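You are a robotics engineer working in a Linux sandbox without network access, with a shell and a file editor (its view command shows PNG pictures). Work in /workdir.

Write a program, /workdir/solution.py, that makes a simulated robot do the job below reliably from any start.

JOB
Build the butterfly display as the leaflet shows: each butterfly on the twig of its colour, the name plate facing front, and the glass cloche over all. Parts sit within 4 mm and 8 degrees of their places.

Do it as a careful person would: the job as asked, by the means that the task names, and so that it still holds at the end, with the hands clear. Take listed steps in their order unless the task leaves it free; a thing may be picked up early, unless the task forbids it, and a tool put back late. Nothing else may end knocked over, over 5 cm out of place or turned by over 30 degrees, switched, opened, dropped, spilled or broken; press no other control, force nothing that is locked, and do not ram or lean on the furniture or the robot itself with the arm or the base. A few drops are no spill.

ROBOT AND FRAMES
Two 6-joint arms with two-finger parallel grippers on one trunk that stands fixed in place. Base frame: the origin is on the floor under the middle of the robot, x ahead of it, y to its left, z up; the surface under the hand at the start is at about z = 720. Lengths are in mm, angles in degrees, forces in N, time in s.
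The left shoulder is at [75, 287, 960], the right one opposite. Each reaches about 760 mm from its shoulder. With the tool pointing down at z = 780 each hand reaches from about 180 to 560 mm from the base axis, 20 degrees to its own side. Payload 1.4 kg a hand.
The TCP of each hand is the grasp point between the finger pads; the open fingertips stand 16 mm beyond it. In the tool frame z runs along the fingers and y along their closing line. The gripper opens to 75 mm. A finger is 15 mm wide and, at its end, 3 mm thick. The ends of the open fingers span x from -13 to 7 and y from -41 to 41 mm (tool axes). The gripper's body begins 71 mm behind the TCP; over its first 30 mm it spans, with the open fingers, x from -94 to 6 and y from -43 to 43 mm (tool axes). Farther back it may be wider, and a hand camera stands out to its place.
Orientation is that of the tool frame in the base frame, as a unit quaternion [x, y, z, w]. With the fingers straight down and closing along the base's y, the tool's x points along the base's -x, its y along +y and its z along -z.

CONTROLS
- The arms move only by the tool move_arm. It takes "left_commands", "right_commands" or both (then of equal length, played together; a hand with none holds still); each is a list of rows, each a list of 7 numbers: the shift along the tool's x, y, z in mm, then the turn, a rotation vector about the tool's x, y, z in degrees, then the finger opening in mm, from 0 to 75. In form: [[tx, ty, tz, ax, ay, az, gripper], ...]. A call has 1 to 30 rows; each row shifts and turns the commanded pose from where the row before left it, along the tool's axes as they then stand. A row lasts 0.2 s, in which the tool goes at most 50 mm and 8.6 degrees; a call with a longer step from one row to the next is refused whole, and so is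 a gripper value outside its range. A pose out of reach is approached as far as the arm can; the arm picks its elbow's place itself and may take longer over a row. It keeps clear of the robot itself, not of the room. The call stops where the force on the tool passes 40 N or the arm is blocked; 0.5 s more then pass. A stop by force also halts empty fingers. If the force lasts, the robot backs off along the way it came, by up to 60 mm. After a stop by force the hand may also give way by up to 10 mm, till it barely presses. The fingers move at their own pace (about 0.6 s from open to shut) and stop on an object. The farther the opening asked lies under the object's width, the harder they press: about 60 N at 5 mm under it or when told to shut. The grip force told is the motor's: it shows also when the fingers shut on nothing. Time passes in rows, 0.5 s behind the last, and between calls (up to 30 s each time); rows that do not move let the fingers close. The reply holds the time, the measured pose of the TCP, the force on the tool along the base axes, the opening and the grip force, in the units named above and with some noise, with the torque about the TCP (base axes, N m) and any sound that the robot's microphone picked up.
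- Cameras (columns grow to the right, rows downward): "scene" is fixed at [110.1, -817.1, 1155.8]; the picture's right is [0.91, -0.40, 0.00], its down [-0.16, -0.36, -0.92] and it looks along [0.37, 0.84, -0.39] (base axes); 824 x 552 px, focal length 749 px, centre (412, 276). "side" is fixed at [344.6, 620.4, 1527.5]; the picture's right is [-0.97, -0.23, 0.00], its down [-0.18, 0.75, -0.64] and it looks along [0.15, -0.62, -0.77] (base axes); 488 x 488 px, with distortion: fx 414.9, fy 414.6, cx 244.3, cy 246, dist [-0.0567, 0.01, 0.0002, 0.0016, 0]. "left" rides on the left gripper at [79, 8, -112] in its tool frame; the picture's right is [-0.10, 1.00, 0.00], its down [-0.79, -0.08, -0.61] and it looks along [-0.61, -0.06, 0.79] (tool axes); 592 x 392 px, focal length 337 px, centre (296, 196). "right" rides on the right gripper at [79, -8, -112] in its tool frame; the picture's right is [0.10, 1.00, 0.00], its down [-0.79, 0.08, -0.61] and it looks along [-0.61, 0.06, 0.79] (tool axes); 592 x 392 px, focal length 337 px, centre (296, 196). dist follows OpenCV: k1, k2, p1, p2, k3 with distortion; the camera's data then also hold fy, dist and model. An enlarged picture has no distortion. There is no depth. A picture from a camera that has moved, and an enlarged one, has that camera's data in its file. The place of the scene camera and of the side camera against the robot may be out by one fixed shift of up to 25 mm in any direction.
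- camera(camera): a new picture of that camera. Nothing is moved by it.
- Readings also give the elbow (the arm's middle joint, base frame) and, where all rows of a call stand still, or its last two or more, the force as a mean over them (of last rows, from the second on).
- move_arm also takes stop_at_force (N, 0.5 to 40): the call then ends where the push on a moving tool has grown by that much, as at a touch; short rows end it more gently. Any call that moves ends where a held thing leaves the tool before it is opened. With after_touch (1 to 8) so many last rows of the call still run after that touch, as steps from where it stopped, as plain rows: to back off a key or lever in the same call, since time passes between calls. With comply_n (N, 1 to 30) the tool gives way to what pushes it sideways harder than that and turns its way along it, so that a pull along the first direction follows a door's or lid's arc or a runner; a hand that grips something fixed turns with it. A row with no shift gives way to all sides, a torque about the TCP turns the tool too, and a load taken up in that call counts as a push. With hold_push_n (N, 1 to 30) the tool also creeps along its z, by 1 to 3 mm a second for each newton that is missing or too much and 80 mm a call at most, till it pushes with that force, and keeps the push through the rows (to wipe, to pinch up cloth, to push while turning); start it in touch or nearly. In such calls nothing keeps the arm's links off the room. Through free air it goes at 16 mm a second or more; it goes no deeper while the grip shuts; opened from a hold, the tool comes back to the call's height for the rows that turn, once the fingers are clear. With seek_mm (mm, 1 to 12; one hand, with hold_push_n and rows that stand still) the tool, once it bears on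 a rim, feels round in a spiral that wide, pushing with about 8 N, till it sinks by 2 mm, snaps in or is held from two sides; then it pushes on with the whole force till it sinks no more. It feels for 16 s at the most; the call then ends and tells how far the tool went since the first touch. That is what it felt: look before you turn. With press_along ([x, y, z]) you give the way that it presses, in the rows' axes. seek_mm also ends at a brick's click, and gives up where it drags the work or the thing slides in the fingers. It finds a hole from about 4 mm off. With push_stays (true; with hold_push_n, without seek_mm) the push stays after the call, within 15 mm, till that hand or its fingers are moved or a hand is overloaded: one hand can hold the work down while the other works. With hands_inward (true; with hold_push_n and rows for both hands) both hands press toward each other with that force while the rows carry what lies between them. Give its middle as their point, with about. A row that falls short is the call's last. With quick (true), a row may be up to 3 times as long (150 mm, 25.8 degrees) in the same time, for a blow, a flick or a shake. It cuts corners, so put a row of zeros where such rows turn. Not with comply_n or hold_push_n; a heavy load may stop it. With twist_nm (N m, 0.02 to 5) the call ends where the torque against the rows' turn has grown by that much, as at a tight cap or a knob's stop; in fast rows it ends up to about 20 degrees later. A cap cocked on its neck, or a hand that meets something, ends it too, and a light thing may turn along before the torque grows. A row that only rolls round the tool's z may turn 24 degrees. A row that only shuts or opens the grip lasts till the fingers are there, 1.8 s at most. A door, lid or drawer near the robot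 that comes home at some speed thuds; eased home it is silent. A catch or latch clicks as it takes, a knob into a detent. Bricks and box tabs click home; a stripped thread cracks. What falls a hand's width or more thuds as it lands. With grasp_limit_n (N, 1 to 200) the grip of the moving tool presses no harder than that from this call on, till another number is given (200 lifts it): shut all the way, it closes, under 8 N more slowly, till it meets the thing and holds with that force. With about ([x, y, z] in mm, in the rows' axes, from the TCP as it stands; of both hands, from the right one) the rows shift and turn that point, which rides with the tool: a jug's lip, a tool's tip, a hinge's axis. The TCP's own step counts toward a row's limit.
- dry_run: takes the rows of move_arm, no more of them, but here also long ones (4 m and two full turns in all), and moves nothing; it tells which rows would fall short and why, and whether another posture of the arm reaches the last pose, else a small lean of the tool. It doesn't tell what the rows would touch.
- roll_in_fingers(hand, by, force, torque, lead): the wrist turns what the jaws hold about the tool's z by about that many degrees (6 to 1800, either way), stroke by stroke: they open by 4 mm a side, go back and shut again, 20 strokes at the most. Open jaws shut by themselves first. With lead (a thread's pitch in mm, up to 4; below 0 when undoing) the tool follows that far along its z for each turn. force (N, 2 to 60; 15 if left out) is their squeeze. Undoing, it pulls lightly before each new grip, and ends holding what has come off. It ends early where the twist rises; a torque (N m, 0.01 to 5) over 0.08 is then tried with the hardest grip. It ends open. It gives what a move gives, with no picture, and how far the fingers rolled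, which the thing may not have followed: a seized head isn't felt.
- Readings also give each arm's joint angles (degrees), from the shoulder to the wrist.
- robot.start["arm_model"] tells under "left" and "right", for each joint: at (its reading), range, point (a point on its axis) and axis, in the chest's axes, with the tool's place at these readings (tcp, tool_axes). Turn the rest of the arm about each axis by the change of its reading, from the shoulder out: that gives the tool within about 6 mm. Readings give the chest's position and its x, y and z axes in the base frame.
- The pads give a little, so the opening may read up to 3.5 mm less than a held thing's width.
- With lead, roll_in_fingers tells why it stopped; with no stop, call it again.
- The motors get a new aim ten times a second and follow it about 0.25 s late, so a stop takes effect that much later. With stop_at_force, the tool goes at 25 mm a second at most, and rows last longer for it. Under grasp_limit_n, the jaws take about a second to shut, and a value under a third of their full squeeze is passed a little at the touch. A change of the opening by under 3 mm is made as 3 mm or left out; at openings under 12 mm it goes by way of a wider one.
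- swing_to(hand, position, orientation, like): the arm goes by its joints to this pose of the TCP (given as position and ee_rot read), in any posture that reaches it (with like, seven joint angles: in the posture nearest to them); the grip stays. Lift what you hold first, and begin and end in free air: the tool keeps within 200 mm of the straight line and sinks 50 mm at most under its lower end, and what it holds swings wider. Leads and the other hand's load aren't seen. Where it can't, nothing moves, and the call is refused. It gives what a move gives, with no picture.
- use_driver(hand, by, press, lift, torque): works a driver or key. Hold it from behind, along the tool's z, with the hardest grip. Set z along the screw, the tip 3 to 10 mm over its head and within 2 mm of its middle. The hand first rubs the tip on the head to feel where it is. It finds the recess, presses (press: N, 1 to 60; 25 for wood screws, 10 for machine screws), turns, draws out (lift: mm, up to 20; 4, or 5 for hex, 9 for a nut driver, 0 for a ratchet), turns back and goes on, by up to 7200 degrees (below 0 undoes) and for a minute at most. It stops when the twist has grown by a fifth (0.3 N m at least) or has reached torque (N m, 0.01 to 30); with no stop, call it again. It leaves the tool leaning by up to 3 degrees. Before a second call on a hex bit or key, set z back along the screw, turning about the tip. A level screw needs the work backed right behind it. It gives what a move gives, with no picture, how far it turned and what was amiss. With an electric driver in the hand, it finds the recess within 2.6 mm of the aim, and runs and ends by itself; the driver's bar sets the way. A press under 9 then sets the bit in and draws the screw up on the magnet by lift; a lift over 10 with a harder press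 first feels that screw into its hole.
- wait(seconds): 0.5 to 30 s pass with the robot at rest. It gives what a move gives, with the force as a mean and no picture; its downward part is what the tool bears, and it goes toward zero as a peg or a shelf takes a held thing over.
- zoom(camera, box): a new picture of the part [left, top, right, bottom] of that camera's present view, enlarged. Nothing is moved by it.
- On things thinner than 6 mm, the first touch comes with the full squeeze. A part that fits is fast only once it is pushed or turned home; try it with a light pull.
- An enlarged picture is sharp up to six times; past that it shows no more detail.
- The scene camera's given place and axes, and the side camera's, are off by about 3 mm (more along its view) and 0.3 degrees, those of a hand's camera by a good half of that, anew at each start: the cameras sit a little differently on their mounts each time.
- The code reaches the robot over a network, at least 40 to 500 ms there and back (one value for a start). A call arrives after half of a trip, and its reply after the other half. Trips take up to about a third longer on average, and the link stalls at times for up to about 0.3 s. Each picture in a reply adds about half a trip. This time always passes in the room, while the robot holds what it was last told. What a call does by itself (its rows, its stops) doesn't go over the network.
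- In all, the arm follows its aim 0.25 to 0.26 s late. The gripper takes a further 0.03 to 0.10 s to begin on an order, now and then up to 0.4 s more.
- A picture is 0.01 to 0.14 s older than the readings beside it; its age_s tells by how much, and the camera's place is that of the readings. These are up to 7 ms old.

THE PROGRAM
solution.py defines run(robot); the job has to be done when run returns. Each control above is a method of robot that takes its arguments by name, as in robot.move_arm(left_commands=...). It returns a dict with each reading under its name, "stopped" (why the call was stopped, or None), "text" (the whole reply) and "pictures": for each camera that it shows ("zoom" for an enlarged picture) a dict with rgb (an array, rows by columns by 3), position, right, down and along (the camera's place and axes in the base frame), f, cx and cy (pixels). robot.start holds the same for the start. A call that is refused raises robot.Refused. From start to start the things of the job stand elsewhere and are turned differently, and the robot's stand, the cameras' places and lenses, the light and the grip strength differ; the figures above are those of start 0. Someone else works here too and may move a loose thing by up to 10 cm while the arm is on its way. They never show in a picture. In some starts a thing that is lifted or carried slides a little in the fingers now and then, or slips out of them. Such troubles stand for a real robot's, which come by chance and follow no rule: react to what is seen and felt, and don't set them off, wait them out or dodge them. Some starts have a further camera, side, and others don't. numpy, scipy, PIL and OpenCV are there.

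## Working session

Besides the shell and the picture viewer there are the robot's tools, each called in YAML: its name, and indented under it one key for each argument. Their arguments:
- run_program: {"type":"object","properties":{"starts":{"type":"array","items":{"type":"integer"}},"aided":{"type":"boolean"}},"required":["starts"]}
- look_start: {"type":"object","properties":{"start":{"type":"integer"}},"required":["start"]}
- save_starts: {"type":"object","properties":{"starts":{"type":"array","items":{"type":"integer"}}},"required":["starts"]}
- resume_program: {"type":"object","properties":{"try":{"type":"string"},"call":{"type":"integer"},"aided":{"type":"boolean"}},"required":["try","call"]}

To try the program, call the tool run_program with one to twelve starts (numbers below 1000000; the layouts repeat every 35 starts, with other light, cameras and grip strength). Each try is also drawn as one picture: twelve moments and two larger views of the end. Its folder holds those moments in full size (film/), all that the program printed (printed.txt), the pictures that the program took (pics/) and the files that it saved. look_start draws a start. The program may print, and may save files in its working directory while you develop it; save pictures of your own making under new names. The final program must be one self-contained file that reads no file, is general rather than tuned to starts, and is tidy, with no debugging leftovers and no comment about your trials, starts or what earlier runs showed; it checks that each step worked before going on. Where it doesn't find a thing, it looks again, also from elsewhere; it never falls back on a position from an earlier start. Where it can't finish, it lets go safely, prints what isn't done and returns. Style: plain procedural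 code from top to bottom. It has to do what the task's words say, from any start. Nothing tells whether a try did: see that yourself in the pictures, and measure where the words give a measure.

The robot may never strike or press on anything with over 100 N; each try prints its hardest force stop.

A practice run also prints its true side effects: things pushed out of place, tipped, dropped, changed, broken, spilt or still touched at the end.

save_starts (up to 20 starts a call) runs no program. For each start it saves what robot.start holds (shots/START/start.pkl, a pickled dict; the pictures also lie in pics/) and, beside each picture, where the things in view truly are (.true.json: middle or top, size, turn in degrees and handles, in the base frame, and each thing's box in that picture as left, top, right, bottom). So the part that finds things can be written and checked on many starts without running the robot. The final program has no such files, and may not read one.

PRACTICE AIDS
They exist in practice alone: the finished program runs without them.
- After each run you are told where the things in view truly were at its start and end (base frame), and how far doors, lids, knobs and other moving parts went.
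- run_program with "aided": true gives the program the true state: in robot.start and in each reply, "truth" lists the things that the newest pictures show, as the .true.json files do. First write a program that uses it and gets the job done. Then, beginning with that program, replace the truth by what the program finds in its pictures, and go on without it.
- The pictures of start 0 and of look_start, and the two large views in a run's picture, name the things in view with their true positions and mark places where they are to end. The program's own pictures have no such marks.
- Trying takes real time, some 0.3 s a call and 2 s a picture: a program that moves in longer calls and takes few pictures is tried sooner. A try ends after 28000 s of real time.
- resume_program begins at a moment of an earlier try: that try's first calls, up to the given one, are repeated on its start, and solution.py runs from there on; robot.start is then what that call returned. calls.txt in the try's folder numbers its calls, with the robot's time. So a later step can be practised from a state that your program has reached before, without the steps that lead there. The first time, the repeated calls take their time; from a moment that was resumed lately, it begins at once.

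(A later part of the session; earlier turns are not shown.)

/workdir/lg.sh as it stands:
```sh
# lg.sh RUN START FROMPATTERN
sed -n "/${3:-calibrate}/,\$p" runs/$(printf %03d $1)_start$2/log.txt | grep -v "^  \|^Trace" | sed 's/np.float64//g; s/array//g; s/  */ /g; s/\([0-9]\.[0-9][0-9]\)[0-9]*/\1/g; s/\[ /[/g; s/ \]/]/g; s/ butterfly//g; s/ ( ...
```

```bash
cd /workdir && cat src/h_handling.py
```

```text
# ---------------------------------------------------------------- handling

HOVER, EMPTY, GENTLE_GRIP, FULL_GRIP, CLOCHE_MASS = 12.0, 0.4, 40, 200, 0.54
HELD_DOUBTS = {"cloche": (3, 3, 3, 1.5, 1.5, 0.1), "name plate": (1, 2, 2, 4, 0.2, 0.5),
               **dict.fromkeys(BUTTERFLIES, (2, 2, 2, 4, 4, 0.2))}
CLOCHE_STAGES, PUSHES_ASIDE, BRANCH_LEEWAY = (185, 150, 104, 60, 24), (0, 0, 0, 2.6, -2.6), 1.8


def check_hold(cell, arm):
    """Notices when the fingers have lost their part, or when it has slid down and they have it by a thinner place."""
    name = arm["holds"]
    if name and arm["width"] < EMPTY:
        cell["hints"][name] = place = tool_of(arm)[:2, 3]
        if name == "cloche":
            seat = seat_of(cell, name)[:3, 3]
            cell["poses"][name] = shift(seat if norm(place - seat[:2]) < 30 else np.r_[place, TRAY])
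        arm.update(holds=None, load=0.0)
        raise Trouble("it is not in the fingers")
    if name and arm["width"] < arm["gripped"] - 5:
        slid = shift(0, 0, -30 if name in BUTTERFLIES else -10) @ held_pose(arm)
        arm.update(held=inv(tool_of(arm)) @ slid, gripped=arm["width"])


def back_off(cell, arm):
    """Opens the fingers a little and draws the hand back along them; at the end of its reach it leans for that."""
    set_fingers(cell, arm, min(max(arm["width"], arm["gripped"]) + SPARE_OPENING - 2, OPEN))
    tool = tool_of(arm)
    for back, speed in ((14, 0.15), (BACK_OFF, 0.4)):
        pose = tool @ shift(0, 0, -back)
        for _ in range(5):
            if np.isnan(motor_joints(arm, pose)).any():
                pose = moved(pose, np.array([0, 0, 0, 0, -2.0, 0]), pose[:3, 3])
        nudge(cell, arm, pose, speed=speed)


def lift(cell, arm, height):
    """Raises the held part straight up, slowly at first."""
    start, done = arm["joints"], 0
    while done < height:
        done = min(done + (40 if done else 16), height)
        drive(cell, arm, arm["aim"] + raised(arm, start, done) - arm["joints"], 0.3 if done > 16 else 0.15)
        check_hold(cell, arm)


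def glance(cell, arm, name, pose):
    """A part's pose as one picture by the hand before it shows it; a rough outline does not tell its distance.

    A fit's outline and its nearness count for more than its colours, which things behind the part may share.
    The plate is only sought close by, as its holder has edges like its own.
    """
    def merit(fit):
        distance = norm(middle_of(name, fit["pose"]) - middle_of(name, pose))
        return rating_of(name, fit, blockers) * fit["support"] ** 1.5 * np.exp(-distance / 25)

    (point, radius), doubt = focus_of(name, pose, 8), (2.5, 0.1) if name == "cloche" else (2, 0.5)
    picture, blockers = photograph(cell, arm, point, radius), standing_pieces(cell, [name])
    if len(outline(picture, name, pose, blockers)[0]) < 20:
        return pose
    around = shift(ring(4.5, 0, sides=8) @ picture["pose"][:3, :3].T) @ pose
    starts = [pose] if name == "name plate" else [pose, *around]
    starts += [search([picture], name, [start], doubt, blockers)[0] for start in starts]
    best = max((fit_edges([picture], name, start, doubt, blockers, slack=LOOSE) for start in starts), key=merit)
    if rating_of(name, best, blockers) < 0.3:
        raise Trouble("it is no longer where it was")
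    view = unit(point - picture["pose"][:3, 3]) * (name in ("snail", "fir cone"))
    return shift(view * (view @ (point - middle_of(name, best["pose"])))) @ best["pose"]


def take(cell, name, move):
    """Grips a part as planned, unless the last looks on the way show it seated; tells whether it did."""
    arm, pose = cell["arms"][move["hand"]], cell["poses"][name]
    grip = move["aim"] @ move["tool"]
    arm.update(opening=min(move["width"] + SPARE_OPENING, OPEN), gripped=move["width"])
    travel(cell, arm, motor_joints(arm, pose @ grip @ shift(0, 0, -BACK_OFF)))
    for back in (BACK_OFF, 20):
        settle(cell, arm, pose @ grip @ shift(0, 0, -back), 2.5)
        pose = glance(cell, arm, name, pose)
    cell["poses"][name] = pose
    if is_seated(cell, name):
        nudge(cell, arm, pose @ grip @ shift(0, 0, -BACK_OFF))
        return False
    settle(cell, arm, pose @ grip @ shift(0, 0, -7), 1.5, 2)
    settle(cell, arm, pose @ grip, 1.0)
    set_fingers(cell, arm, 0.0, grasp_limit_n=FULL_GRIP if name == "cloche" else GENTLE_GRIP)
    if not max(move["width"] - 4.5, EMPTY) < arm["width"] < move["width"] + 4:
        back_off(cell, arm)
        raise Trouble("the fingers did not shut on it")
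    if name in BUTTERFLIES:
        set_fingers(cell, arm, 0.0, grasp_limit_n=FULL_GRIP)
    held = inv(move["tool"]) if name == "name plate" else inv(tool_of(arm)) @ pose @ move["aim"]
    arm.update(holds=name, held=held, drift=np.zeros(3), watched=np.zeros(3), gripped=arm["width"], pushes=0,
               load=CLOCHE_MASS * (name == "cloche"))
    cell["poses"].pop(name)
    return True


def watch(cell, arm, seat):
    """Brings the other hand's camera to a new side from which it sees the held part's foot over its seat.

    It looks along the fingers' closing line if it can, as their own camera looks across that.
    """
    name, pose, watcher = arm["holds"], held_pose(arm), other_arm(cell, arm)
    if name == "cloche":
        points, distances = apply(pose, ring(82, 0, sides=12)) * (1, 1, 0.7), (340, 400, 460)
    else:
        entry, tip, distances = SEATS[name][2], pose[2, 3] - seat[2, 3], (230, 280, 340, 420, 520)
        levels = ((5, entry + 1), (5, (entry + tip) / 2), (5, tip), (5, tip + 5), (8, tip + entry + 2))
        points = apply(seat, np.concatenate([ring(*level, sides=5) for level in levels]))
    middle = points.mean(axis=0)
    joints, eyes = viewpoints(watcher, middle, distances, (0, 12, 24, 34, 44, 54))
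    blockers = standing_pieces(cell) + arm_pieces(arm, arm["joints"], arm["width"]) + placed_pieces(name, pose)
    blind, views = np.mean([hidden(point, eyes, blockers) for point in points], axis=0), unit(eyes - middle)
    if name == "cloche":
        slant = 60 * (unit(views[:, :2]) @ unit(arm["watched"][:2])) ** 2 + 60 * np.abs(views[:, 2] - 0.6)
    else:
        slant = 9 / (0.15 + (views @ tool_of(arm)[:3, 1]) ** 2) + 10 * views[:, 2]
        slant += 50 * np.maximum(views @ arm["watched"], 0) ** 8
    costs = (70 * blind + slant + norm(eyes - middle) / 25 + np.abs(joints - watcher["joints"]).max(axis=1) / 15
             + RANDOM.uniform(0, 3, len(eyes)))
    if not go_to_best(cell, watcher, joints, costs, 35) and name == "cloche":
        raise Trouble("the other hand finds no place to watch from")
    arm["watched"] = unit((tool_of(watcher) @ watcher["camera"])[:3, 3] - middle)


def pictures_of(cell, arm, seat):
    """Pictures of the held part and its seat: by its own hand's camera, then by the other's.

    The other looks from two sides at the cloche's rim and at an ornament's peg, which their own hand hardly sees.
    """
    name, pose, watcher = arm["holds"], held_pose(arm), other_arm(cell, arm)
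    own = focus = (middle_of(name, pose) + seat[:3, 3]) / 2, SHAPES[name]["radius"] + 25
    if name == "cloche":
        own, focus = focus_of(name, pose, 8), ((pose + seat)[:3, 3] / 2, 90 + 0.35 * (pose - seat)[2, 3])
    pictures = [photograph(cell, arm, *own), photograph(cell, watcher, *focus)]
    if name in ROUND:
        watch(cell, arm, seat)
        pictures.append(photograph(cell, watcher, *focus))
    return pictures


def shares_found(fit):
    """For each picture of a fit, the share of the outline that was found; little outline counts as mostly found."""
    return (fit["found"] + 7) / (fit["sought"] + 10)


def fit_held(cell, pictures, name, start):
    """Fits a held part near a pose; the farther off a fit lies, the better its outline has to match.

    Outline that a fit puts out of sight counts as not found.
    """
    doubt, small = np.array(HELD_DOUBTS.get(name, (2, 2, 2, 4, 4, 4))), name != "cloche"
    blockers, top = standing_pieces(cell), apply(start, 1.4 * SHAPES[name]["middle"])
    expected = [0.8 * len(outline(picture, name, start, blockers)[0]) for picture in pictures]

    def merit(fit):
        change, share = inv(start) @ fit["pose"], fit["found"].sum() / (fit["sought"].sum() + 10)
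        return share + shares_found(fit).mean() - 0.04 * np.sqrt(norm(change[:3, 3]) + tilt_of(change))

    def best_from(poses, widening):
        poses = [*poses, search(pictures, name, [start], widening * doubt, blockers)[0]]
        fits = [fit_edges(pictures, name, pose, doubt, blockers, slack=TIGHT) for pose in poses]
        return max((dict(fit, sought=np.maximum(fit["sought"], expected)) for fit in fits), key=merit)

    tipped = moved(start, np.r_[np.diag(doubt)[3:5], -np.diag(doubt)[3:5]], top)
    along_view = shift(np.outer((-8, -4, 4, 8), unit(top - pictures[0]["pose"][:3, 3]))) @ start
    best = best_from([start, *tipped, *along_view] if small else [start], 1)
    for widening in (2, 3, 4):
        if shares_found(best).min() < (0.6 if small else 0.4):
            fit = best_from(shift(np.outer((-5, 5), (widening - 1) * UP)) @ start if small else [], widening)
            best = fit if merit(fit) > merit(best) + 0.1 else best
    return best


def observe(cell, arm, host, place):
    """The held part's pose against its host as the cameras see it, and the readings' error in the tool's axes."""
    name, read, axes = arm["holds"], held_pose(arm), tool_of(arm)[:3, :3]
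    taken, drift = pictures_of(cell, arm, cell["poses"][host] @ place), axes @ arm["drift"]
    taken[0]["pose"] = shift(drift) @ taken[0]["pose"]
    pictures = registered(cell, taken, host, placed_pieces(name, read))
    if not pictures and host != "tray":
        raise HostMissing("the %s is not seen where it was" % host)
    if host in STANDS and pictures[0]["adrift"]:
        raise Trouble("its own hand's camera does not make out the %s" % host)
    pictures = pictures or taken
    change = apply(pictures[0]["pose"] @ inv(taken[0]["pose"]), read[:3, 3]) - read[:3, 3]
    for picture in pictures[1:]:
        picture["other_arm"] = [(piece, shift(drift + change) @ pose) for piece, pose in picture["other_arm"]]
    fit = fit_held(cell, pictures, name, shift(change) @ read)
    if fit["support"] < 0.33 or (name != "cloche" and np.sum(shares_found(fit) > 0.35) < 2):
        raise Trouble("it does not sit in the fingers as expected")
    return fit["pose"], axes.T @ (drift + change)


def measure(cell, arm, host, place):
    """Notes how the part is seen to sit in the fingers; gives the change in mm and degrees."""
    before = held_pose(arm)
    pose, arm["drift"] = observe(cell, arm, host, place)
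    arm["held"] = inv(tool_of(arm)) @ pose
    change = inv(before) @ pose
    return norm(change[:3, 3]), tilt_of(change)


def over(cell, arm, host, place, height):
    """The tool's pose that has the held part at a height over a place on a host."""
    return shift(0, 0, height) @ cell["poses"][host] @ place @ inv(arm["held"])


def line_up(cell, arm, host, place, entry):
    """Brings the held part just over a place on a host, as both cameras see it."""
    if not try_travel(cell, arm, motor_joints(arm, over(cell, arm, host, place, entry + HOVER + 8))):
        travel(cell, arm, motor_joints(arm, over(cell, arm, host, place, entry + HOVER)))
    check_hold(cell, arm)
    settle(cell, arm, over(cell, arm, host, place, entry + HOVER), 2.5, 2)
    watch(cell, arm, cell["poses"][host] @ place)
    held, levels = arm["held"], []
    for index in range(5):
        distance, angle = measure(cell, arm, host, place)
        levels.append((cell["poses"][host] @ place)[2, 3])
        if levels[-1] < levels[0] - 2:
            arm["held"] = held
            raise Trouble("it presses on the %s" % host)
        stages = np.array([over(cell, arm, host, place, height) for height in (0, entry + 4.5)])
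        if angle > 10 or joint_room(rough_joints(arm, stages)).min() < 0:
            raise Trouble("it has turned in the fingers")
        if index and distance < 1 and angle < 1.5:
            break
        settle(cell, arm, over(cell, arm, host, place, entry + 4.5), 1.2, 4)


def line_up_cloche(cell, arm, place):
    """Lowers the cloche over the display by stages, each after looks at its rim from two sides."""
    offset = held_pose(arm)[:3, 3] - (cell["poses"]["base"] @ place)[:3, 3]
    height = offset[2] if norm(offset[:2]) < 20 else CLOCHE_STAGES[0]
    if norm(offset[:2]) >= 20:
        travel(cell, arm, motor_joints(arm, over(cell, arm, "base", place, height + 3)))
    watch(cell, arm, cell["poses"]["base"] @ place)
    for stage in [height] + [stage for stage in CLOCHE_STAGES if stage < height - 5]:
        for step in np.linspace(height, stage, int((height - stage) / 16) + 2)[1:]:
            settle(cell, arm, over(cell, arm, "base", place, step), 1.5, 3)
        for _ in range(4):
            if measure(cell, arm, "base", place)[0] < 2:
                break
            settle(cell, arm, over(cell, arm, "base", place, stage), 1.2, 4)
        height = stage


def way_to_middle(cell, host, place):
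    """How a place on a branch has to shift for the branch to come to the middle of its play."""
    middle = true_seat(cell, host)
    return ((middle - middle @ spin(2, yaws_of(cell, host)[1])) @ place)[:2, 3]


def sink(cell, arm, host, place, entry):
    """Lowers the held part into its seat, and sees at two depths that it is going in.

    After some misses it feels for the hole along the watching camera's line of sight, where that tells least.
    Once the part is in a branch, it takes that to the middle of its play.
    """
    def offset():
        return (inv(goal) @ held_pose(arm))[:3, 3]

    def aim(height, share):
        approach(cell, arm, goal @ shift(0, 0, height) @ inv(arm["held"]), share)
        check_hold(cell, arm)

    def is_seen_down_to(height):
        pose = observe(cell, arm, host, place)[0]
        seen = (inv(cell["poses"][host] @ place) @ pose)[:3, 3]
        return norm(seen[:2]) < 5 and seen[2] < height

    for _ in range(2):
        aside = PUSHES_ASIDE[arm["pushes"] % len(PUSHES_ASIDE)] * arm["watched"]
        goal, arm["pushes"] = shift(aside) @ cell["poses"][host] @ place, arm["pushes"] + 1
        for index in range(10):
            if norm(offset()[:2]) < 0.45 + 0.07 * index and entry - 0.5 < offset()[2] < entry + 3.5:
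                break
            aim(entry + 2, 0.75)
        hovering = arm["aim"]
        for share in (1.0, 0.7):
            if offset()[2] > entry - 4.5 and norm(offset()[:2]) < 3:
                aim(entry - 6, share)
        if offset()[2] < entry - 2:
            break
        drive(cell, arm, hovering, 0.15)
    if offset()[2] < entry - 2 and is_seen_down_to(entry - 2.8):
        middle = (true_seat(cell, host) if host in STANDS else cell["poses"][host]) @ place
        goal = frame(between(goal, middle, 0.6)[:3, :3], middle[:3, 3])
        for share in (1.0, 0.8, 0.8):
            if offset()[2] > 1.5 or (norm(offset()[:2]) > 1.5 and host in STANDS):
                aim(0.3, share)
        for index in range(3):
            if not is_seen_down_to(6 if arm["holds"] in BUTTERFLIES else 3.2):
                break
            if host not in STANDS or abs(yaws_of(cell, host)[1]) < BRANCH_LEEWAY or index == 2:
                return
            goal[:2, 3] = held_pose(arm)[:2, 3] + way_to_middle(cell, host, place)
            aim(0.3, 1.0)
    drive(cell, arm, hovering, 0.15)
    raise Trouble("it does not go in")


def let_go(cell, arm, pose):
    """Eases the held part's weight off the arm and releases it; it then has this pose."""
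    if arm["load"]:
        arm["load"] = 0.0
        for _ in range(2):
            drive(cell, arm, arm["joints"], 0.1)
    cell["poses"][arm["holds"]] = pose
    arm["holds"] = None
    back_off(cell, arm)


def straighten(cell, arm, move):
    """Turns a butterfly that is gripped in its sleeve, and lets go; lifting it could draw the branch out."""
    name, start = arm["holds"], held_pose(arm)
    (host, place, _), change = SEATS[name], inv(move["start"]) @ move["end"]
    try:
        for share in np.linspace(0, 1, int(norm(turn_of(change)) / 8) + 2)[1:]:
            settle(cell, arm, between(start, start @ change, share) @ inv(arm["held"]), 0.8, 4 if share == 1 else 1)
        for _ in range(2):
            picture = photograph(cell, arm, *focus_of(host, cell["poses"][host], 5))
            seen = registered(cell, [picture], host, placed_pieces(name, held_pose(arm)))
            if not seen or abs(yaws_of(cell, host)[1]) < BRANCH_LEEWAY:
                break
            approach(cell, arm, shift(*way_to_middle(cell, host, place), 0) @ tool_of(arm))
    finally:
        let_go(cell, arm, move["end"])


def lay(cell, arm, pose):
    """Lays the held part on the tray at this pose, if there is a way there."""
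    tool = pose @ inv(arm["held"])
    if not try_travel(cell, arm, motor_joints(arm, shift(0, 0, 25) @ tool)):
        return False
    settle(cell, arm, shift(0, 0, 10) @ tool, 2, 2)
    settle(cell, arm, tool, 1.5, 2)
    let_go(cell, arm, held_pose(arm))
    return True


def put(cell, arm, move):
    """Takes the held part to the end of a planned move and lets go of it there."""
    name = arm["holds"]
    host, entry = SEATS[name][0] if move["final"] else "tray", SEATS[name][2]
    place = inv(cell["poses"][host]) @ move["end"]
    if not move["final"] and height_over_floor(name, move["end"]) < 1:
        if not lay(cell, arm, move["end"]):
            raise Trouble("there is no clear way to where it can be gripped anew")
        return
    if name == "cloche":
        line_up_cloche(cell, arm, place)
    else:
        line_up(cell, arm, host, place, entry)
    sink(cell, arm, host, place, entry)
    let_go(cell, arm, cell["poses"][host] @ place)


def set_down(cell, arm):
    """Lays the held part on a free place of the tray as it is held, and lets go."""
    name, cloud = arm["holds"], obstacles(cell, arm)
    for spot in free_spots(cloud, 0):
        for yaw, pitch in itertools.product((0, 40, -40), (0, 20, 35)):
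            tool = shift(spot) @ pointing(yaw, pitch)
            tool = shift(0, 0, max(-height_over_floor(name, tool @ arm["held"]), TRAY + 22)) @ tool
            if joint_room(rough_joints(arm, tool)) > 3 and gap_at(arm, tool, arm["width"], cloud) > 3:
                if lay(cell, arm, tool @ arm["held"]):
                    return
    raise Trouble("there is no place to set it down")


def is_seated(cell, name):
    """Whether a part is in its seat; a butterfly that was set often, or has passed before, may be turned more."""
    error = inv(seat_of(cell, name)) @ cell["poses"][name]
    tilt, yaw, offset = tilt_of(error), np.abs(yaws_of(cell, name)).max(), apply(error, PIVOT) - PIVOT
    if name == "cloche":
        return norm(offset[:2]) < 5 and offset[2] < 3.2 and tilt < 2
    leeway = np.interp(cell["tries"][name], (1, 6, 9), (4.2, 6.3, 180)) + 0.8 * (name in cell["done"])
    straight = name in ROUND or yaw < (leeway if name in BUTTERFLIES else 20)
    return norm(offset[:2]) < 4 and offset[2] < 3 and tilt < 10 and straight


def seen_seated(cell, pictures, name):
    """Whether these pictures show a part in its seat."""
    pictures = registered(cell, pictures, SEATS[name][0]) or pictures
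    doubt = (2.5, 0.1) if name == "cloche" else (1.5, 3)
    pose, rating = match(cell, pictures, name, cell["poses"][name], doubt, (0.5, 0.08))
    if rating > 0.4:
        cell["poses"][name] = pose
    return rating > 0.4 and is_seated(cell, name)


def recover(cell, arm, move, trouble, attempt):
    """Lifts a part that did not go in; if its host is missing, makes way and looks for the base."""
    name, missing = arm["holds"], isinstance(trouble, HostMissing)
    if norm(held_pose(arm)[:2, 3] - move["end"][:2, 3]) < 25:
        height = CLOCHE_LIFT if name == "cloche" and (missing or attempt > 3) else 30
        lift(cell, arm, move["end"][2, 3] + height - held_pose(arm)[2, 3])
    if missing:
        if name != "cloche":
            try_travel(cell, arm, REST)
        seek_base(cell)


def deliver(cell, move):
    """Moves the gripped part, by new plans if need be; gives the move that did it, or None if it was laid aside."""
    arm = cell["arms"][move["hand"]]
    name = arm["holds"]
    if move["in_place"]:
        straighten(cell, arm, move)
        return move
    lift(cell, arm, CLOCHE_LIFT if name == "cloche" else LIFT)
    for attempt in range(7):
        try:
            put(cell, arm, move)
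            return move
        except Trouble as trouble:
            check_hold(cell, arm)
            if not arm["holds"]:
                raise
            print("%s: %s; trying again" % (name, trouble))
            recover(cell, arm, move, trouble, attempt)
        move = plan(cell, name, attempt > 3, move["away_from"])
        if not move:
            break
    return set_down(cell, arm)


def make_room(cell, name):
    """Moves the nearest loose part away from one that cannot be gripped where it lies."""
    point = middle_of(name, cell["poses"][name])
    gaps = {other: norm(apply(pose, SHAPES[other]["cloud"]) - point).min() for other, pose in cell["poses"].items()
            if other in LYING_TILT and other not in (name, *cell["done"])}
    for other in sorted((other for other in gaps if gaps[other] < 70), key=gaps.get):
        locate(cell, other)
        move = plan(cell, other, away_from=point)
        if move:
            if take(cell, other, move):
                deliver(cell, move)
            return


def install(cell, name):
    """Moves a part once, into its seat or toward it; tells whether it is then seen seated."""
    locate(cell, name)
    if is_seated(cell, name):
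        return True
    if name != "cloche":
        mind_cloche(cell, cell["poses"][name][:3, 3])
    move = plan(cell, name)
    if not move:
        if cell["tries"][name] > 1:
            make_room(cell, name)
        raise Trouble("no grip reaches both the part and its seat")
    if not take(cell, name, move):
        return True
    move = deliver(cell, move)
    if not move or not move["final"]:
        return False
    lookers = [move["hand"]] if name == "cloche" else HANDS
    pictures = [photograph(cell, cell["arms"][hand], *focus_of(name, move["end"], 25)) for hand in lookers]
    return seen_seated(cell, pictures, name)
```

```bash
cd /workdir && cat src/z_main.py; cat sh.py; cat lg2.sh
```

```text
# --------------------------------------------------------------------- job

STEPS = (("fir cone", "snail", "toadstool", "name plate"),
         ("lower branch",),
         ("blue butterfly", "white butterfly", "green butterfly", "orange butterfly"),
         ("upper branch",),
         ("pink butterfly", "yellow butterfly", "purple butterfly", "teal butterfly", "red butterfly"),
         ("cloche",))
TRIES, REVIEWS = 12, 3


def prepare(cell):
    """Finds the base, learns each arm's errors from it and looks where the parts are."""
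    for arm in cell["arms"].values():
        follow(cell, arm, [arm["joints"], REST])
    for _ in range(3):
        find_base(cell)
        if all(calibrate(cell, cell["arms"][hand]) for hand in HANDS[::-1]):
            return take_stock(cell)
    raise Trouble("the hand cameras do not see the base well")


def review(cell):
    """Looks over the display from both sides; small parts that are not seen seated are no longer done."""
    pictures, middle = [], apply(cell["poses"]["base"], (0, 0, 65 if "upper branch" in cell["done"] else 50))
    for hand, arm in cell["arms"].items():
        if stand_back(cell, arm):
            arm["opening"] = OPEN
        pictures += look_at(cell, arm, middle, 110, 2, (280, 340, 400), np.sign(SHOULDER[hand]) * (0, 0.25, 0))
    follow_base(cell, pictures)
    cell["done"] = [name for name in cell["done"] if name in STANDS or seen_seated(cell, pictures, name)]


def complete(cell, names):
    """Works on these parts until all are seated; a stubborn one waits while the others go in."""
    tries = cell["tries"]
    while any(name not in cell["done"] for name in names):
        name = min((name for name in names if name not in cell["done"]), key=lambda name: tries[name] // 4)
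        if tries[name] >= TRIES:
            raise Trouble("the %s would not go into its place" % name)
        tries[name] += 1
        try:
            if install(cell, name):
                cell.update(done=cell["done"] + [name], bumps=[])
                if name in STANDS:
                    seat = seat_of(cell, name)
                    cell["poses"][name] = seat @ spin(2, turn_of(inv(seat) @ cell["poses"][name])[2])
        except Trouble as trouble:
            print("%s: %s" % (name, trouble))
            if any(arm["holds"] for arm in cell["arms"].values()):
                raise


def run(robot):
    cell = dict(robot=robot, poses={}, hints={}, bumps=[], done=[], tries=dict.fromkeys(SEATS, 0),
                arms={hand: new_arm(robot.start, hand) for hand in HANDS})
    due = []
    try:
        prepare(cell)
        for step in STEPS:
            due += step
            complete(cell, due)
            for _ in range(REVIEWS if len(step) > 1 else 0):
                review(cell)
                if len(cell["done"]) == len(due):
                    break
                complete(cell, due[::-1])
    except (Trouble, robot.Refused) as trouble:
        print("Stopped: %s." % trouble)
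    for arm in cell["arms"].values():
        try:
            if arm["holds"]:
                set_down(cell, arm)
            stand_back(cell, arm)
        except (Trouble, robot.Refused) as trouble:
            print("The %s hand is not clear: %s." % (arm["hand"], trouble))
    missing = [name for step in STEPS for name in step
               if name not in cell["done"] or (name not in ROUND and abs(yaws_of(cell, name)[0]) > 8)]
    print("Not done: %s." % ", ".join(missing) if missing else "The display is complete.")
# sh.py RUN START items...   item = #fit  or picture number
import sys
from devlib import *
r=(int(sys.argv[1]),int(sys.argv[2])); L=pickle.load(open(rundir(r)+'/log.pkl','rb')); out=[]; W=int(os.environ.get('W',592)); COLS=int(os.environ.get('C',3))
for it in sys.argv[3:]:
    if it[0]=='f':
        call,ns,bodies,cams=L['fits'][int(it[1:])]
        for n,cam in zip(ns,cams):
            p=pic(r,n); I=draw(p,bodies,(),1,cam) if not os.environ.get('RAW') else draw(p,[]); out.append((I,f'{it} p{n} {p["hand"]}'))
    else: p=pic(r,int(it)); out.append((draw(p,[]),f'p{it} {p["hand"]}'))
ims=[]
for I,t in out:
    I=cv2.resize(I,(W,W*392//592),interpolation=cv2.INTER_AREA if W<592 else cv2.INTER_CUBIC); cv2.putText(I,t,(4,14),0,.5,(0,255,255),1); ims.append(I)
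while len(ims)%COLS: ims.append(ims[0]*0)
cv2.imwrite('/workdir/v/a.png',np.vstack([np.hstack(ims[i:i+COLS]) for i in range(0,len(ims),COLS)]))
# lg2.sh RUN START FROMCALL TOCALL : terse log without match lines (M=1 keeps them)
W=${W:-150} ./lg.sh $1 $2 | sed 's/^\[\([0-9]*\) [0-9]*s\]/\1/' | awk -v a=$3 -v b=$4 '$1>=a && $1<=b' | grep -v "locate $\|locate$\|put $\|put$\|put TROUBLE\|sink TROUBLE\|observe TROUBLE\|take TROUBLE" | { if [ -z "$M" ]; then grep -v " match #" | sed 's/registered \(#[0-9]*\) \[[^]]*\] \(.* yaw [-0-9.]*\).*/\1 \2/; s/ drift.*//; s/observe //'; else cat; fi; }
```

```bash
cd /workdir && export OMP_NUM_THREADS=1; M=1 W=170 ./lg2.sh 58 476 411 430 | cut -c1-170; grep -E "^ *(41[2-9]|42[0-6])\b" runs/058_start476*/calls.txt | cut -c1-100; W=500 C=3 python3 sh.py 58 476 418 425
```

```text
411 registered #113 [410, 411] lower branch s0.80 tilt 1.3 yaw 0.2 [0.7 -0.6 0.7] [0. 0.9 -0.4]
411 match #114 [410, 411] blue [4.2 51.3 21.5 -2.2 3.4 -0.3] d[-0.2 -0.7 -0.1 -2.2 2.2 -0.3] r0.79 s0.78
411 is_seated blue True [-0.1 -0.4 -0.5 -2.7 2.2 -0.5]
411 ===== white
415 match #115 [413, 415] white [-95.6 -305.7 -31.5 0. 0.9 -0.3] d[-0.2 -0.1 0.8 -0.1 0. -0.] r0.80 s0.83
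415 is_seated white False [-140.7 -331. -52.1 -0.5 -0.3 -0.5]
415 plan white merit -7 right [0 -1 20] y-90 p-20
418 glance TROUBLE it is no longer where it was
418 PRINT white: it is no longer where it was
418 ===== white
422 match #116 [420, 422] white [-95.4 -305.6 -31.5 -0.1 0.7 0.] d[0.2 0.1 -0. -0.2 -0.1 0.4] r0.81 s0.82
422 is_seated white False [-140.6 -330.9 -52.1 -0.7 -0.4 -0.2]
422 plan white merit -8 right [0 -1 20] y-90 p-15
425 glance #117 [425] white d[-1.8 0.9 -1.1]
427 glance #118 [427] white d[0.3 -1.2 -0.1]
427 is_seated white False [-141.8 -331.1 -53.3 -0.6 -0.8 -0.2]
412 621.0 s move_arm
413 621.2 s zoom
414 623.8 s move_arm
415 624.0 s zoom
416 628.5 s move_arm
417 629.8 s move_arm
418 629.9 s zoom
419 634.6 s move_arm
420 634.8 s zoom
421 637.6 s move_arm
422 637.7 s zoom
423 643.5 s move_arm
424 644.7 s move_arm
425 644.9 s zoom
426 648.4 s move_arm
```

View /workdir/v/a.png

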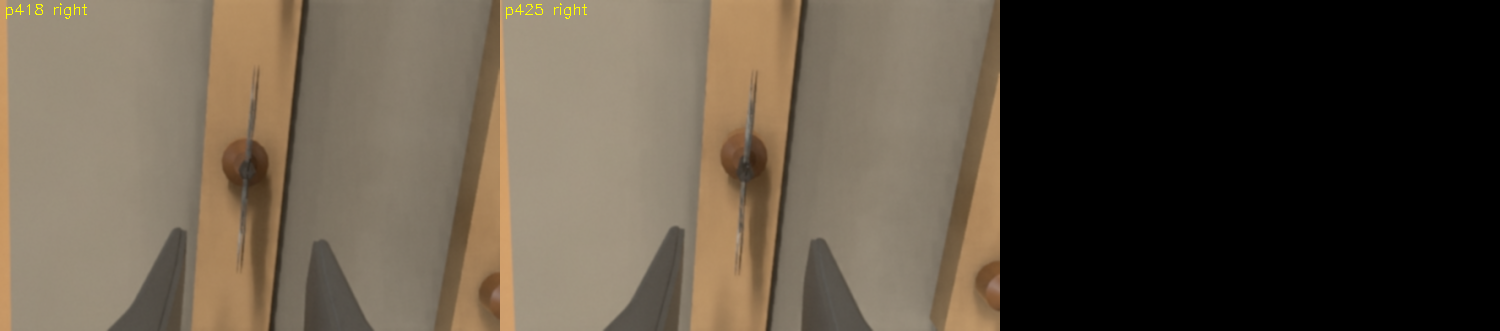

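```bash
cd /workdir && ls *.py | tr '\n' ' '; echo; grep -n "def rating_of" -A22 src/f_finding.py; ls -t *.py | head -5
```

```text
ang.py bigreg.py bo.py bo2.py br.py brush.py build.py cal0.py cams.py cfit.py clr.py cmpb.py col.py cone.py conebench.py conedata.py conefit.py coneview.py coneworst.py cramp.py dev_extra.py dev_extra_base.py dev_extra_bias.py dev_extra_drop.py dev_extra_std.py dev_extra_turn.py dev_tail.py devlib.py dry.py e.py e1.py e2.py e3.py ed.py ed_.py ends.py ev.py ev2.py ev3.py exp1.py finals.py frc.py gather.py gather2.py gl.py glare.py glbench.py glcmp.py gold.py gold2.py heldb.py heldm.py hole.py kcal.py kcal2.py kerr.py kin.py kin2.py kin3.py km.py lag.py lag2.py lag3.py lag4.py lag5.py lag6.py lag7.py layouts.py lib.py lights.py lights2.py lights3.py lights4.py meas.py mont.py multi.py mv.py mvs.py nogrip.py orn.py pegcol.py pk.py pl.py pl2.py plan.py plate.py plot.py prof.py rates.py reach.py rebench.py recal.py sb.py sfm.py sh.py sight.py sinks.py sk.py slides.py snail.py snailg.py solution.py stock.py sz.py t.py t1.py t2.py t3.py t4.py t5.py turns.py weak.py yawb.py yawh.py yawstat.py yw.py 
116:def rating_of(name, fit, blockers):
117-    """From 0 to 1, how well the pictures bear out a fitted part's outline and each of its colours."""
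118-    pictures, pose = fit["pictures"], fit["pose"]
119-    spot_sets = [spots_in_sight(picture, name, pose, blockers) for picture in pictures]
120-    shares = [(max(agreed[0], 0) + 3) / (seen[0] + 5)
121-              for colour, (agreed, seen) in colour_tallies(pictures, spot_sets, pose[None], 0.5).items()
122-              if colour not in FAINT] or [0.6]
123-    rating = np.sqrt(np.exp(np.mean(np.log(shares))) * fit["support"])
124-    if name in BUTTERFLIES and pose[2, 3] < 10:
125-        rating *= {name.split()[0]: 1, None: 0.75}.get(wing_colour(pictures, name, pose, spot_sets), 0.4)
126-    return rating
127-
128-
129-def match(cell, pictures, name, pose, doubt, slack=LOOSE):
130-    """Fits a part near a pose to the pictures; gives its pose and a rating from 0 to 1."""
131-    def best_from(poses):
132-        fits = [fit_edges(pictures, name, start, doubt, blockers, slack=slack) for start in poses]
133-        return max(((fit["pose"], rating_of(name, fit, blockers)) for fit in fits), key=lambda guess: guess[1])
134-
135-    blockers = standing_pieces(cell, [name])
136-    starts = [pose, search(pictures, name, [pose], doubt, blockers)[0]]
137-    if name == "snail":
138-        starts += [*pose @ UPRIGHTS[6::6], *starts[1] @ UPRIGHTS[3::6]]
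solution.py
glbench.py
dev_tail.py
glcmp.py
t5.py
```

```bash
cd /workdir && cat glbench.py; cat glcmp.py; sed -n 1,200p src/f_finding.py
```

```text
# re-run every logged glance offline
import sys,re
from devlib import *
import devlib
from multiprocessing import Pool
J=[]
for k in (35,36,42,43,45,48,49,50,56,57):
  for d in sorted(glob.glob(f'runs/{k:03d}_start*')):
    r=(k,int(d.split('start')[1])); seen=set(); L=None
    for l in open(d+'/log.txt'):
        m=re.search(r'match #(\d+) \[(\d+)\] ([a-z ]+) \[([^\]]*)\] d\[([^\]]*)\] r([\d.]+) s([\d.]+)',l)
        if m and m[2] not in seen:
            seen.add(m[2]); L=L or pickle.load(open(d+'/log.pkl','rb'))
            pose=L['fits'][int(m[1])][2][0]['pose']; dd=np.array(m[5].split(),float)
            J.append((r,int(m[2]),m[3],frame(turn(dd[3:]).T@pose[:3,:3],pose[:3,3]-dd[:3])))
J=[j for i,j in enumerate(J) if 'plate' in j[2]]
_m=devlib.rating_of
def work(j):
    r,n,name,start=j; m=meta(r,n); p=pic(r,n); devlib.photograph=lambda *a:p; rs=[]
    devlib.RANDOM=np.random.default_rng(n)
    def mm(*a,**k):
        x=_m(*a,**k); rs.append(x); return x
    devlib.rating_of=mm; t=time.time()
    try: seen=devlib.glance(dict(poses=m['poses'],arms=m['arms']),None,name,start)
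    except Trouble: seen=None
    return (*j,seen,rs,time.time()-t)
if __name__=='__main__':
    with Pool(2) as P: R=P.map(work,J,8)
    pickle.dump(R,open(f'gb_{sys.argv[1]}.pkl','wb')); print(len(R))
import sys
from devlib import *
A_,B_=(pickle.load(open(f'gb_{t}.pkl','rb')) for t in sys.argv[1:3]); tiles=[]
for k in ('butt','branch','plate','cone','snail','toad','cloche'): print(k,'%.1fs'%np.mean([b[6] for b in B_ if k in b[2]]),end=' ')
print()
for a,b in zip(A_,B_):
    d=[None if x[4] is None else (middle_of(a[2],x[4])-middle_of(a[2],a[3])).round(1) for x in (a,b)]
    if d[0] is None and d[1] is None: continue
    v=unit(meta(a[0],a[1])['pose'][:3,3]-focus_of(a[2],a[3],0)[0])
    if d[0] is None or d[1] is None or norm(np.cross(d[0]-d[1],v))>1.5 or norm(d[0]-d[1])>3:
        print(a[0],a[1],a[2],d[0],d[1]); p=pic(a[0],a[1]); I=draw(p,[])
        for x,col in ((a,(255,255,0)),(b,(255,0,255))):
            if x[4] is not None:
                for u in project(p,apply(x[4],outline(p,a[2],x[4],[])[0])): cv2.circle(I,tuple((u*4).astype(int)),4,col,-1,cv2.LINE_AA,2)
        I=cv2.resize(I[46:346,146:446],(260,260),interpolation=cv2.INTER_AREA); cv2.putText(I,f'{a[0]} {a[1]}',(3,12),0,.45,(0,255,255),1); tiles.append(I)
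tiles=tiles[:24]
while len(tiles)%6: tiles.append(tiles[0]*0)
cv2.imwrite('v/a.png',np.vstack([np.hstack(tiles[i:i+6]) for i in range(0,len(tiles),6)]))


# ----------------------------------------------------------------- finding

BUTTERFLIES = [colour + " butterfly" for colour in (*LOWER_SLEEVES, *UPPER_SLEEVES)]
KEY_COLOURS = {"lower branch": ("green", "blue", "orange"), "upper branch": ("purple", "teal", "pink"),
               "toadstool": ("red",), "snail": ("shell",), "fir cone": ("scales",), "name plate": ("gold",),
               **{name: (name.split()[0], "brown") for name in BUTTERFLIES}}
LEFT_PLACES = [(60, 180), (-130, 190), (-140, 380), (-40, 480)]
RIGHT_PLACES = [(-110, -30), (0, -170), (-50, -330)]
ALL_PLACES = [(x, y) for x in (-150, 50) for y in range(-400, 501, 180)]
LIKELY, SURE = 0.38, 0.55
STANDING, SLIDING = (3, 3, 1, 0.1, 0.1, 0.1), (6, 6, 0.1, 0.01, 0.01, 3)
TIGHT, LOOSE = (0.3, 0.04), (0.9, 0.15)
FRONT, PIVOT, SHELL, KNOB = np.array([-1.0, 0.0, 0.0]), 9 * UP, 19 * UP, 201 * UP
HOLDERS = {"name plate": shift([(-140, 0, -31)]),
           **dict.fromkeys(BUTTERFLIES, shift([(*at, -31.4) for at in RACK_HOLES]))}
ATTITUDES = frame(Rotation.random(900, 0).as_matrix())
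UPRIGHTS = spin(2, np.arange(0, 360, 10.0))
SWEEP = shift(sheet((-120, -120, 0), (240, 0, 0), (0, 240, 0), 6))
STABLE_TILTS = {"fir cone": (0, 90), "snail": (0, 90, 57), "toadstool": (0, 76, 156)}


def attitudes_of(name):
    """Sets of attitudes in which a part may lie; a butterfly's sides look alike, so it is taken to face front."""
    if name in STABLE_TILTS:
        return [turns @ spin(1, tilt) for tilt in STABLE_TILTS[name]
                for turns in np.split(UPRIGHTS, 3 if tilt == 90 else 1)]
    return [turns[turns[:, 0, 0] > 0] if name in BUTTERFLIES else turns for turns in (UPRIGHTS, ATTITUDES)]


def tumbled(pose):
    """The snail standing and lying in all directions, with its shell where it is."""
    attitudes = np.r_[UPRIGHTS[:1], UPRIGHTS[::3] @ spin(1, 82)]
    return shift(apply(pose, SHELL)) @ attitudes @ shift(-SHELL)


def plausibility(name, pose):
    """Below 1 for a pose in which a part would not rest by itself."""
    unsteady = min(abs(tilt_of(pose) - tilt) for tilt in STABLE_TILTS.get(name, [tilt_of(pose)]))
    return np.interp(unsteady, (15, 35), (1, 0.75))


def best_first(name, found):
    """Sorts (pose, rating) guesses by how well they are rated and how well the part would rest so."""
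    return sorted(found, key=lambda guess: -guess[1] * plausibility(name, guess[0]))


def middle_of(name, pose):
    return apply(pose, SHAPES[name]["middle"])


def focus_of(name, pose, margin):
    """The middle and the radius of the ball that a close picture of a part has to show."""
    if name == "cloche":
        return apply(pose, KNOB), 27 + margin
    return middle_of(name, pose), SHAPES[name]["radius"] + margin


def in_sight(picture, points, blockers=()):
    seen = inside(picture, project(picture, points))
    seen[seen] = ~unseen(picture, points[seen], blockers)
    return seen


def height_over_floor(name, poses):
    corners = SHAPES[name]["hull"]["corners"] @ np.swapaxes(poses[..., :3, :3], -1, -2) + poses[..., None, :3, 3]
    return (corners[..., 2] - floor_under(corners)).min(axis=-1)


def is_free(point, known):
    """Whether a point lies clear of the known things."""
    return all(norm(apply(pose, SHAPES[name]["cloud"]) - point).min() > 6
               for name, pose in known.items() if name != "tray")


def glimpses(pictures, colour, size, known):
    """Points at which patches of a colour, about size mm across, line up in the pictures."""
    heights, lines = np.arange(-42, 150, 2.0), []
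    pieces = [piece for name, pose in known.items() if name != "tray" for piece in placed_pieces(name, pose)]
    alike = [(pose @ piece["middle"])[:3] for piece, pose in pieces if piece["colour"] == colour]
    for picture in pictures:
        eye = picture["pose"][:3, 3]
        for ray, area in zip(*blobs(picture, colour, (0.3 * size / 700) ** 2)):
            line = eye + np.outer((heights - eye[2]) / min(ray[2], -0.3), ray)
            explained = any(norm(np.cross(point - eye, ray)) < 7 for point in alike)
            if ray[2] < -0.3 and 0.35 < np.sqrt(area) * norm(line[0] - eye) / size < 3 and not explained:
                lines.append(np.c_[line, np.full(len(line), 0.6 if hidden(eye, line[:1], pieces)[0] else 1)])
    if not lines:
        return []
    points, weights = np.split(np.concatenate(lines[:300]), [3], axis=1)
    agreed, count = np.zeros(len(points)), np.full(len(points), 1.0)
    for picture in pictures:
        near, wide = (patch_likeness(picture, colour, points, share * size) for share in (0.6, 3))
        seen = in_sight(picture, points)
        agreed, count = agreed + seen * (near - wide), count + seen
    scores = (weights[:, 0] * agreed / count * (np.abs(points[:, 0] + 10) < 280) * (np.abs(points[:, 1]) < 650)
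              * ((points[:, 2] < 45) | (norm(points[:, :2]) < 110)))
    chosen = []
    for index in np.argsort(-scores)[:1500]:
        point = points[index]
        if scores[index] > 0.07 and len(chosen) < 7 and all(norm(point - each) > size for each in chosen):
            if is_free(point, known):
                chosen.append(point)
    return chosen


def wing_colour(pictures, name, pose, spot_sets):
    """The colour that most of a butterfly's wing spots show, if any shows clearly."""
    wings = [spots[(colours == name.split()[0]) & (spots[:, 6] > 0)] for spots, colours in spot_sets]
    votes = {colour: colour_scores(pictures, [(spots, np.full(len(spots), colour)) for spots in wings],
                                   pose[None], 0.5)[0] for colour in (*LOWER_SLEEVES, *UPPER_SLEEVES)}
    return max(votes, key=votes.get) if max(votes.values()) > 0.3 else None


def rating_of(name, fit, blockers):
    """From 0 to 1, how well the pictures bear out a fitted part's outline and each of its colours."""
    pictures, pose = fit["pictures"], fit["pose"]
    spot_sets = [spots_in_sight(picture, name, pose, blockers) for picture in pictures]
    shares = [(max(agreed[0], 0) + 3) / (seen[0] + 5)
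              for colour, (agreed, seen) in colour_tallies(pictures, spot_sets, pose[None], 0.5).items()
              if colour not in FAINT] or [0.6]
    rating = np.sqrt(np.exp(np.mean(np.log(shares))) * fit["support"])
    if name in BUTTERFLIES and pose[2, 3] < 10:
        rating *= {name.split()[0]: 1, None: 0.75}.get(wing_colour(pictures, name, pose, spot_sets), 0.4)
    return rating


def match(cell, pictures, name, pose, doubt, slack=LOOSE):
    """Fits a part near a pose to the pictures; gives its pose and a rating from 0 to 1."""
    def best_from(poses):
        fits = [fit_edges(pictures, name, start, doubt, blockers, slack=slack) for start in poses]
        return max(((fit["pose"], rating_of(name, fit, blockers)) for fit in fits), key=lambda guess: guess[1])

    blockers = standing_pieces(cell, [name])
    starts = [pose, search(pictures, name, [pose], doubt, blockers)[0]]
    if name == "snail":
        starts += [*pose @ UPRIGHTS[6::6], *starts[1] @ UPRIGHTS[3::6]]
    best = best_from(starts)
    if name in BUTTERFLIES and pose[2, 3] > 10 and best[1] < 0.68:
        turned = best_from(pose @ spin(2, np.array([-48, -32, -16, 16, 32, 48])))
        return turned if turned[1] > best[1] + 0.06 else best
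    return best


def note_move(cell, name, change):
    """Notes that a thing has moved, and with it all that is seated on it."""
    cell["poses"][name] = change @ cell["poses"][name]
    for part in cell["done"]:
        if SEATS[part][0] == name and part in cell["poses"]:
            note_move(cell, part, change)


def host_fit(pictures, host, pose, blockers, reaches=NEAR):
    """Fits the cameras to a host that stands at a pose; a branch may have turned and tipped in its socket."""
    return fit_edges(pictures, host, pose, (0.1, 2 if host in STANDS else 0.3), blockers, reaches,
                     (reaches[0] / 2, 0.15))


def host_starts(picture, host, pose, blockers):
    """The poses from which a host is sought, each with its reaches and a handicap; the likeliest first."""
    yield pose, NEAR, 0
    by_colour = search([picture], host, [pose], (6, 0.1), blockers)[0]
    handicap = 0.03 + 0.006 * norm(middle_of(host, by_colour) - middle_of(host, pose))
    yield by_colour, NEAR, handicap
    if host in STANDS:
        turns = np.r_[np.outer((0, -4, 4, -8, 8), UP), ring(4, 0, sides=6)]
        for start, extra in ((pose, 0), (by_colour, handicap)):
            pivot = apply(start, PIVOT)
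            upright = moved(start, np.r_[0, 0, 0, turn_of(swing(start[:3, 2], UP))], pivot)
            for turned in moved(upright, np.c_[0 * turns, turns], pivot):
                yield turned, NEAR, 0.04 + extra
    yield pose, FAR, 0.2 if host in STANDS else 0.05


def registered(cell, pictures, host, blockers=()):
    """The pictures with their cameras placed by a host that they show; None if they do not show it.

    A picture in which the host should be seen, but is not, is marked as adrift.
    """
    known, blockers = cell["poses"][host], standing_pieces(cell, [host]) + list(blockers)
    enough, fits = 0.35 if host == "base" else 0.5, []
    for picture in pictures:
        best = dict(support=enough, pose=known, pictures=[picture])
        for start, reaches, handicap in host_starts(picture, host, known, blockers):
            fit = host_fit([picture], host, start, blockers, reaches)
            best = max(best, dict(fit, support=fit["support"] - handicap), key=lambda each: each["support"])
            if best["support"] > 0.72 or not fit["sought"][0]:
                break
        fits.append(best)
    if all(each["support"] == enough for each in fits):
        return None
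    joint = []
    for pose in (each["pose"] for each in fits if each["support"] > enough):
        views = [dict(each["pictures"][0], pose=shift(middle_of(host, pose) - middle_of(host, each["pose"]))
                      @ each["pictures"][0]["pose"]) for each in fits]
        joint.append(host_fit(views, host, pose, blockers))
    fit = max(joint, key=lambda each: each["support"])
    if host in STANDS:
        note_move(cell, host, shift(apply(known, PIVOT) - apply(fit["pose"], PIVOT)) @ fit["pose"] @ inv(known))
```

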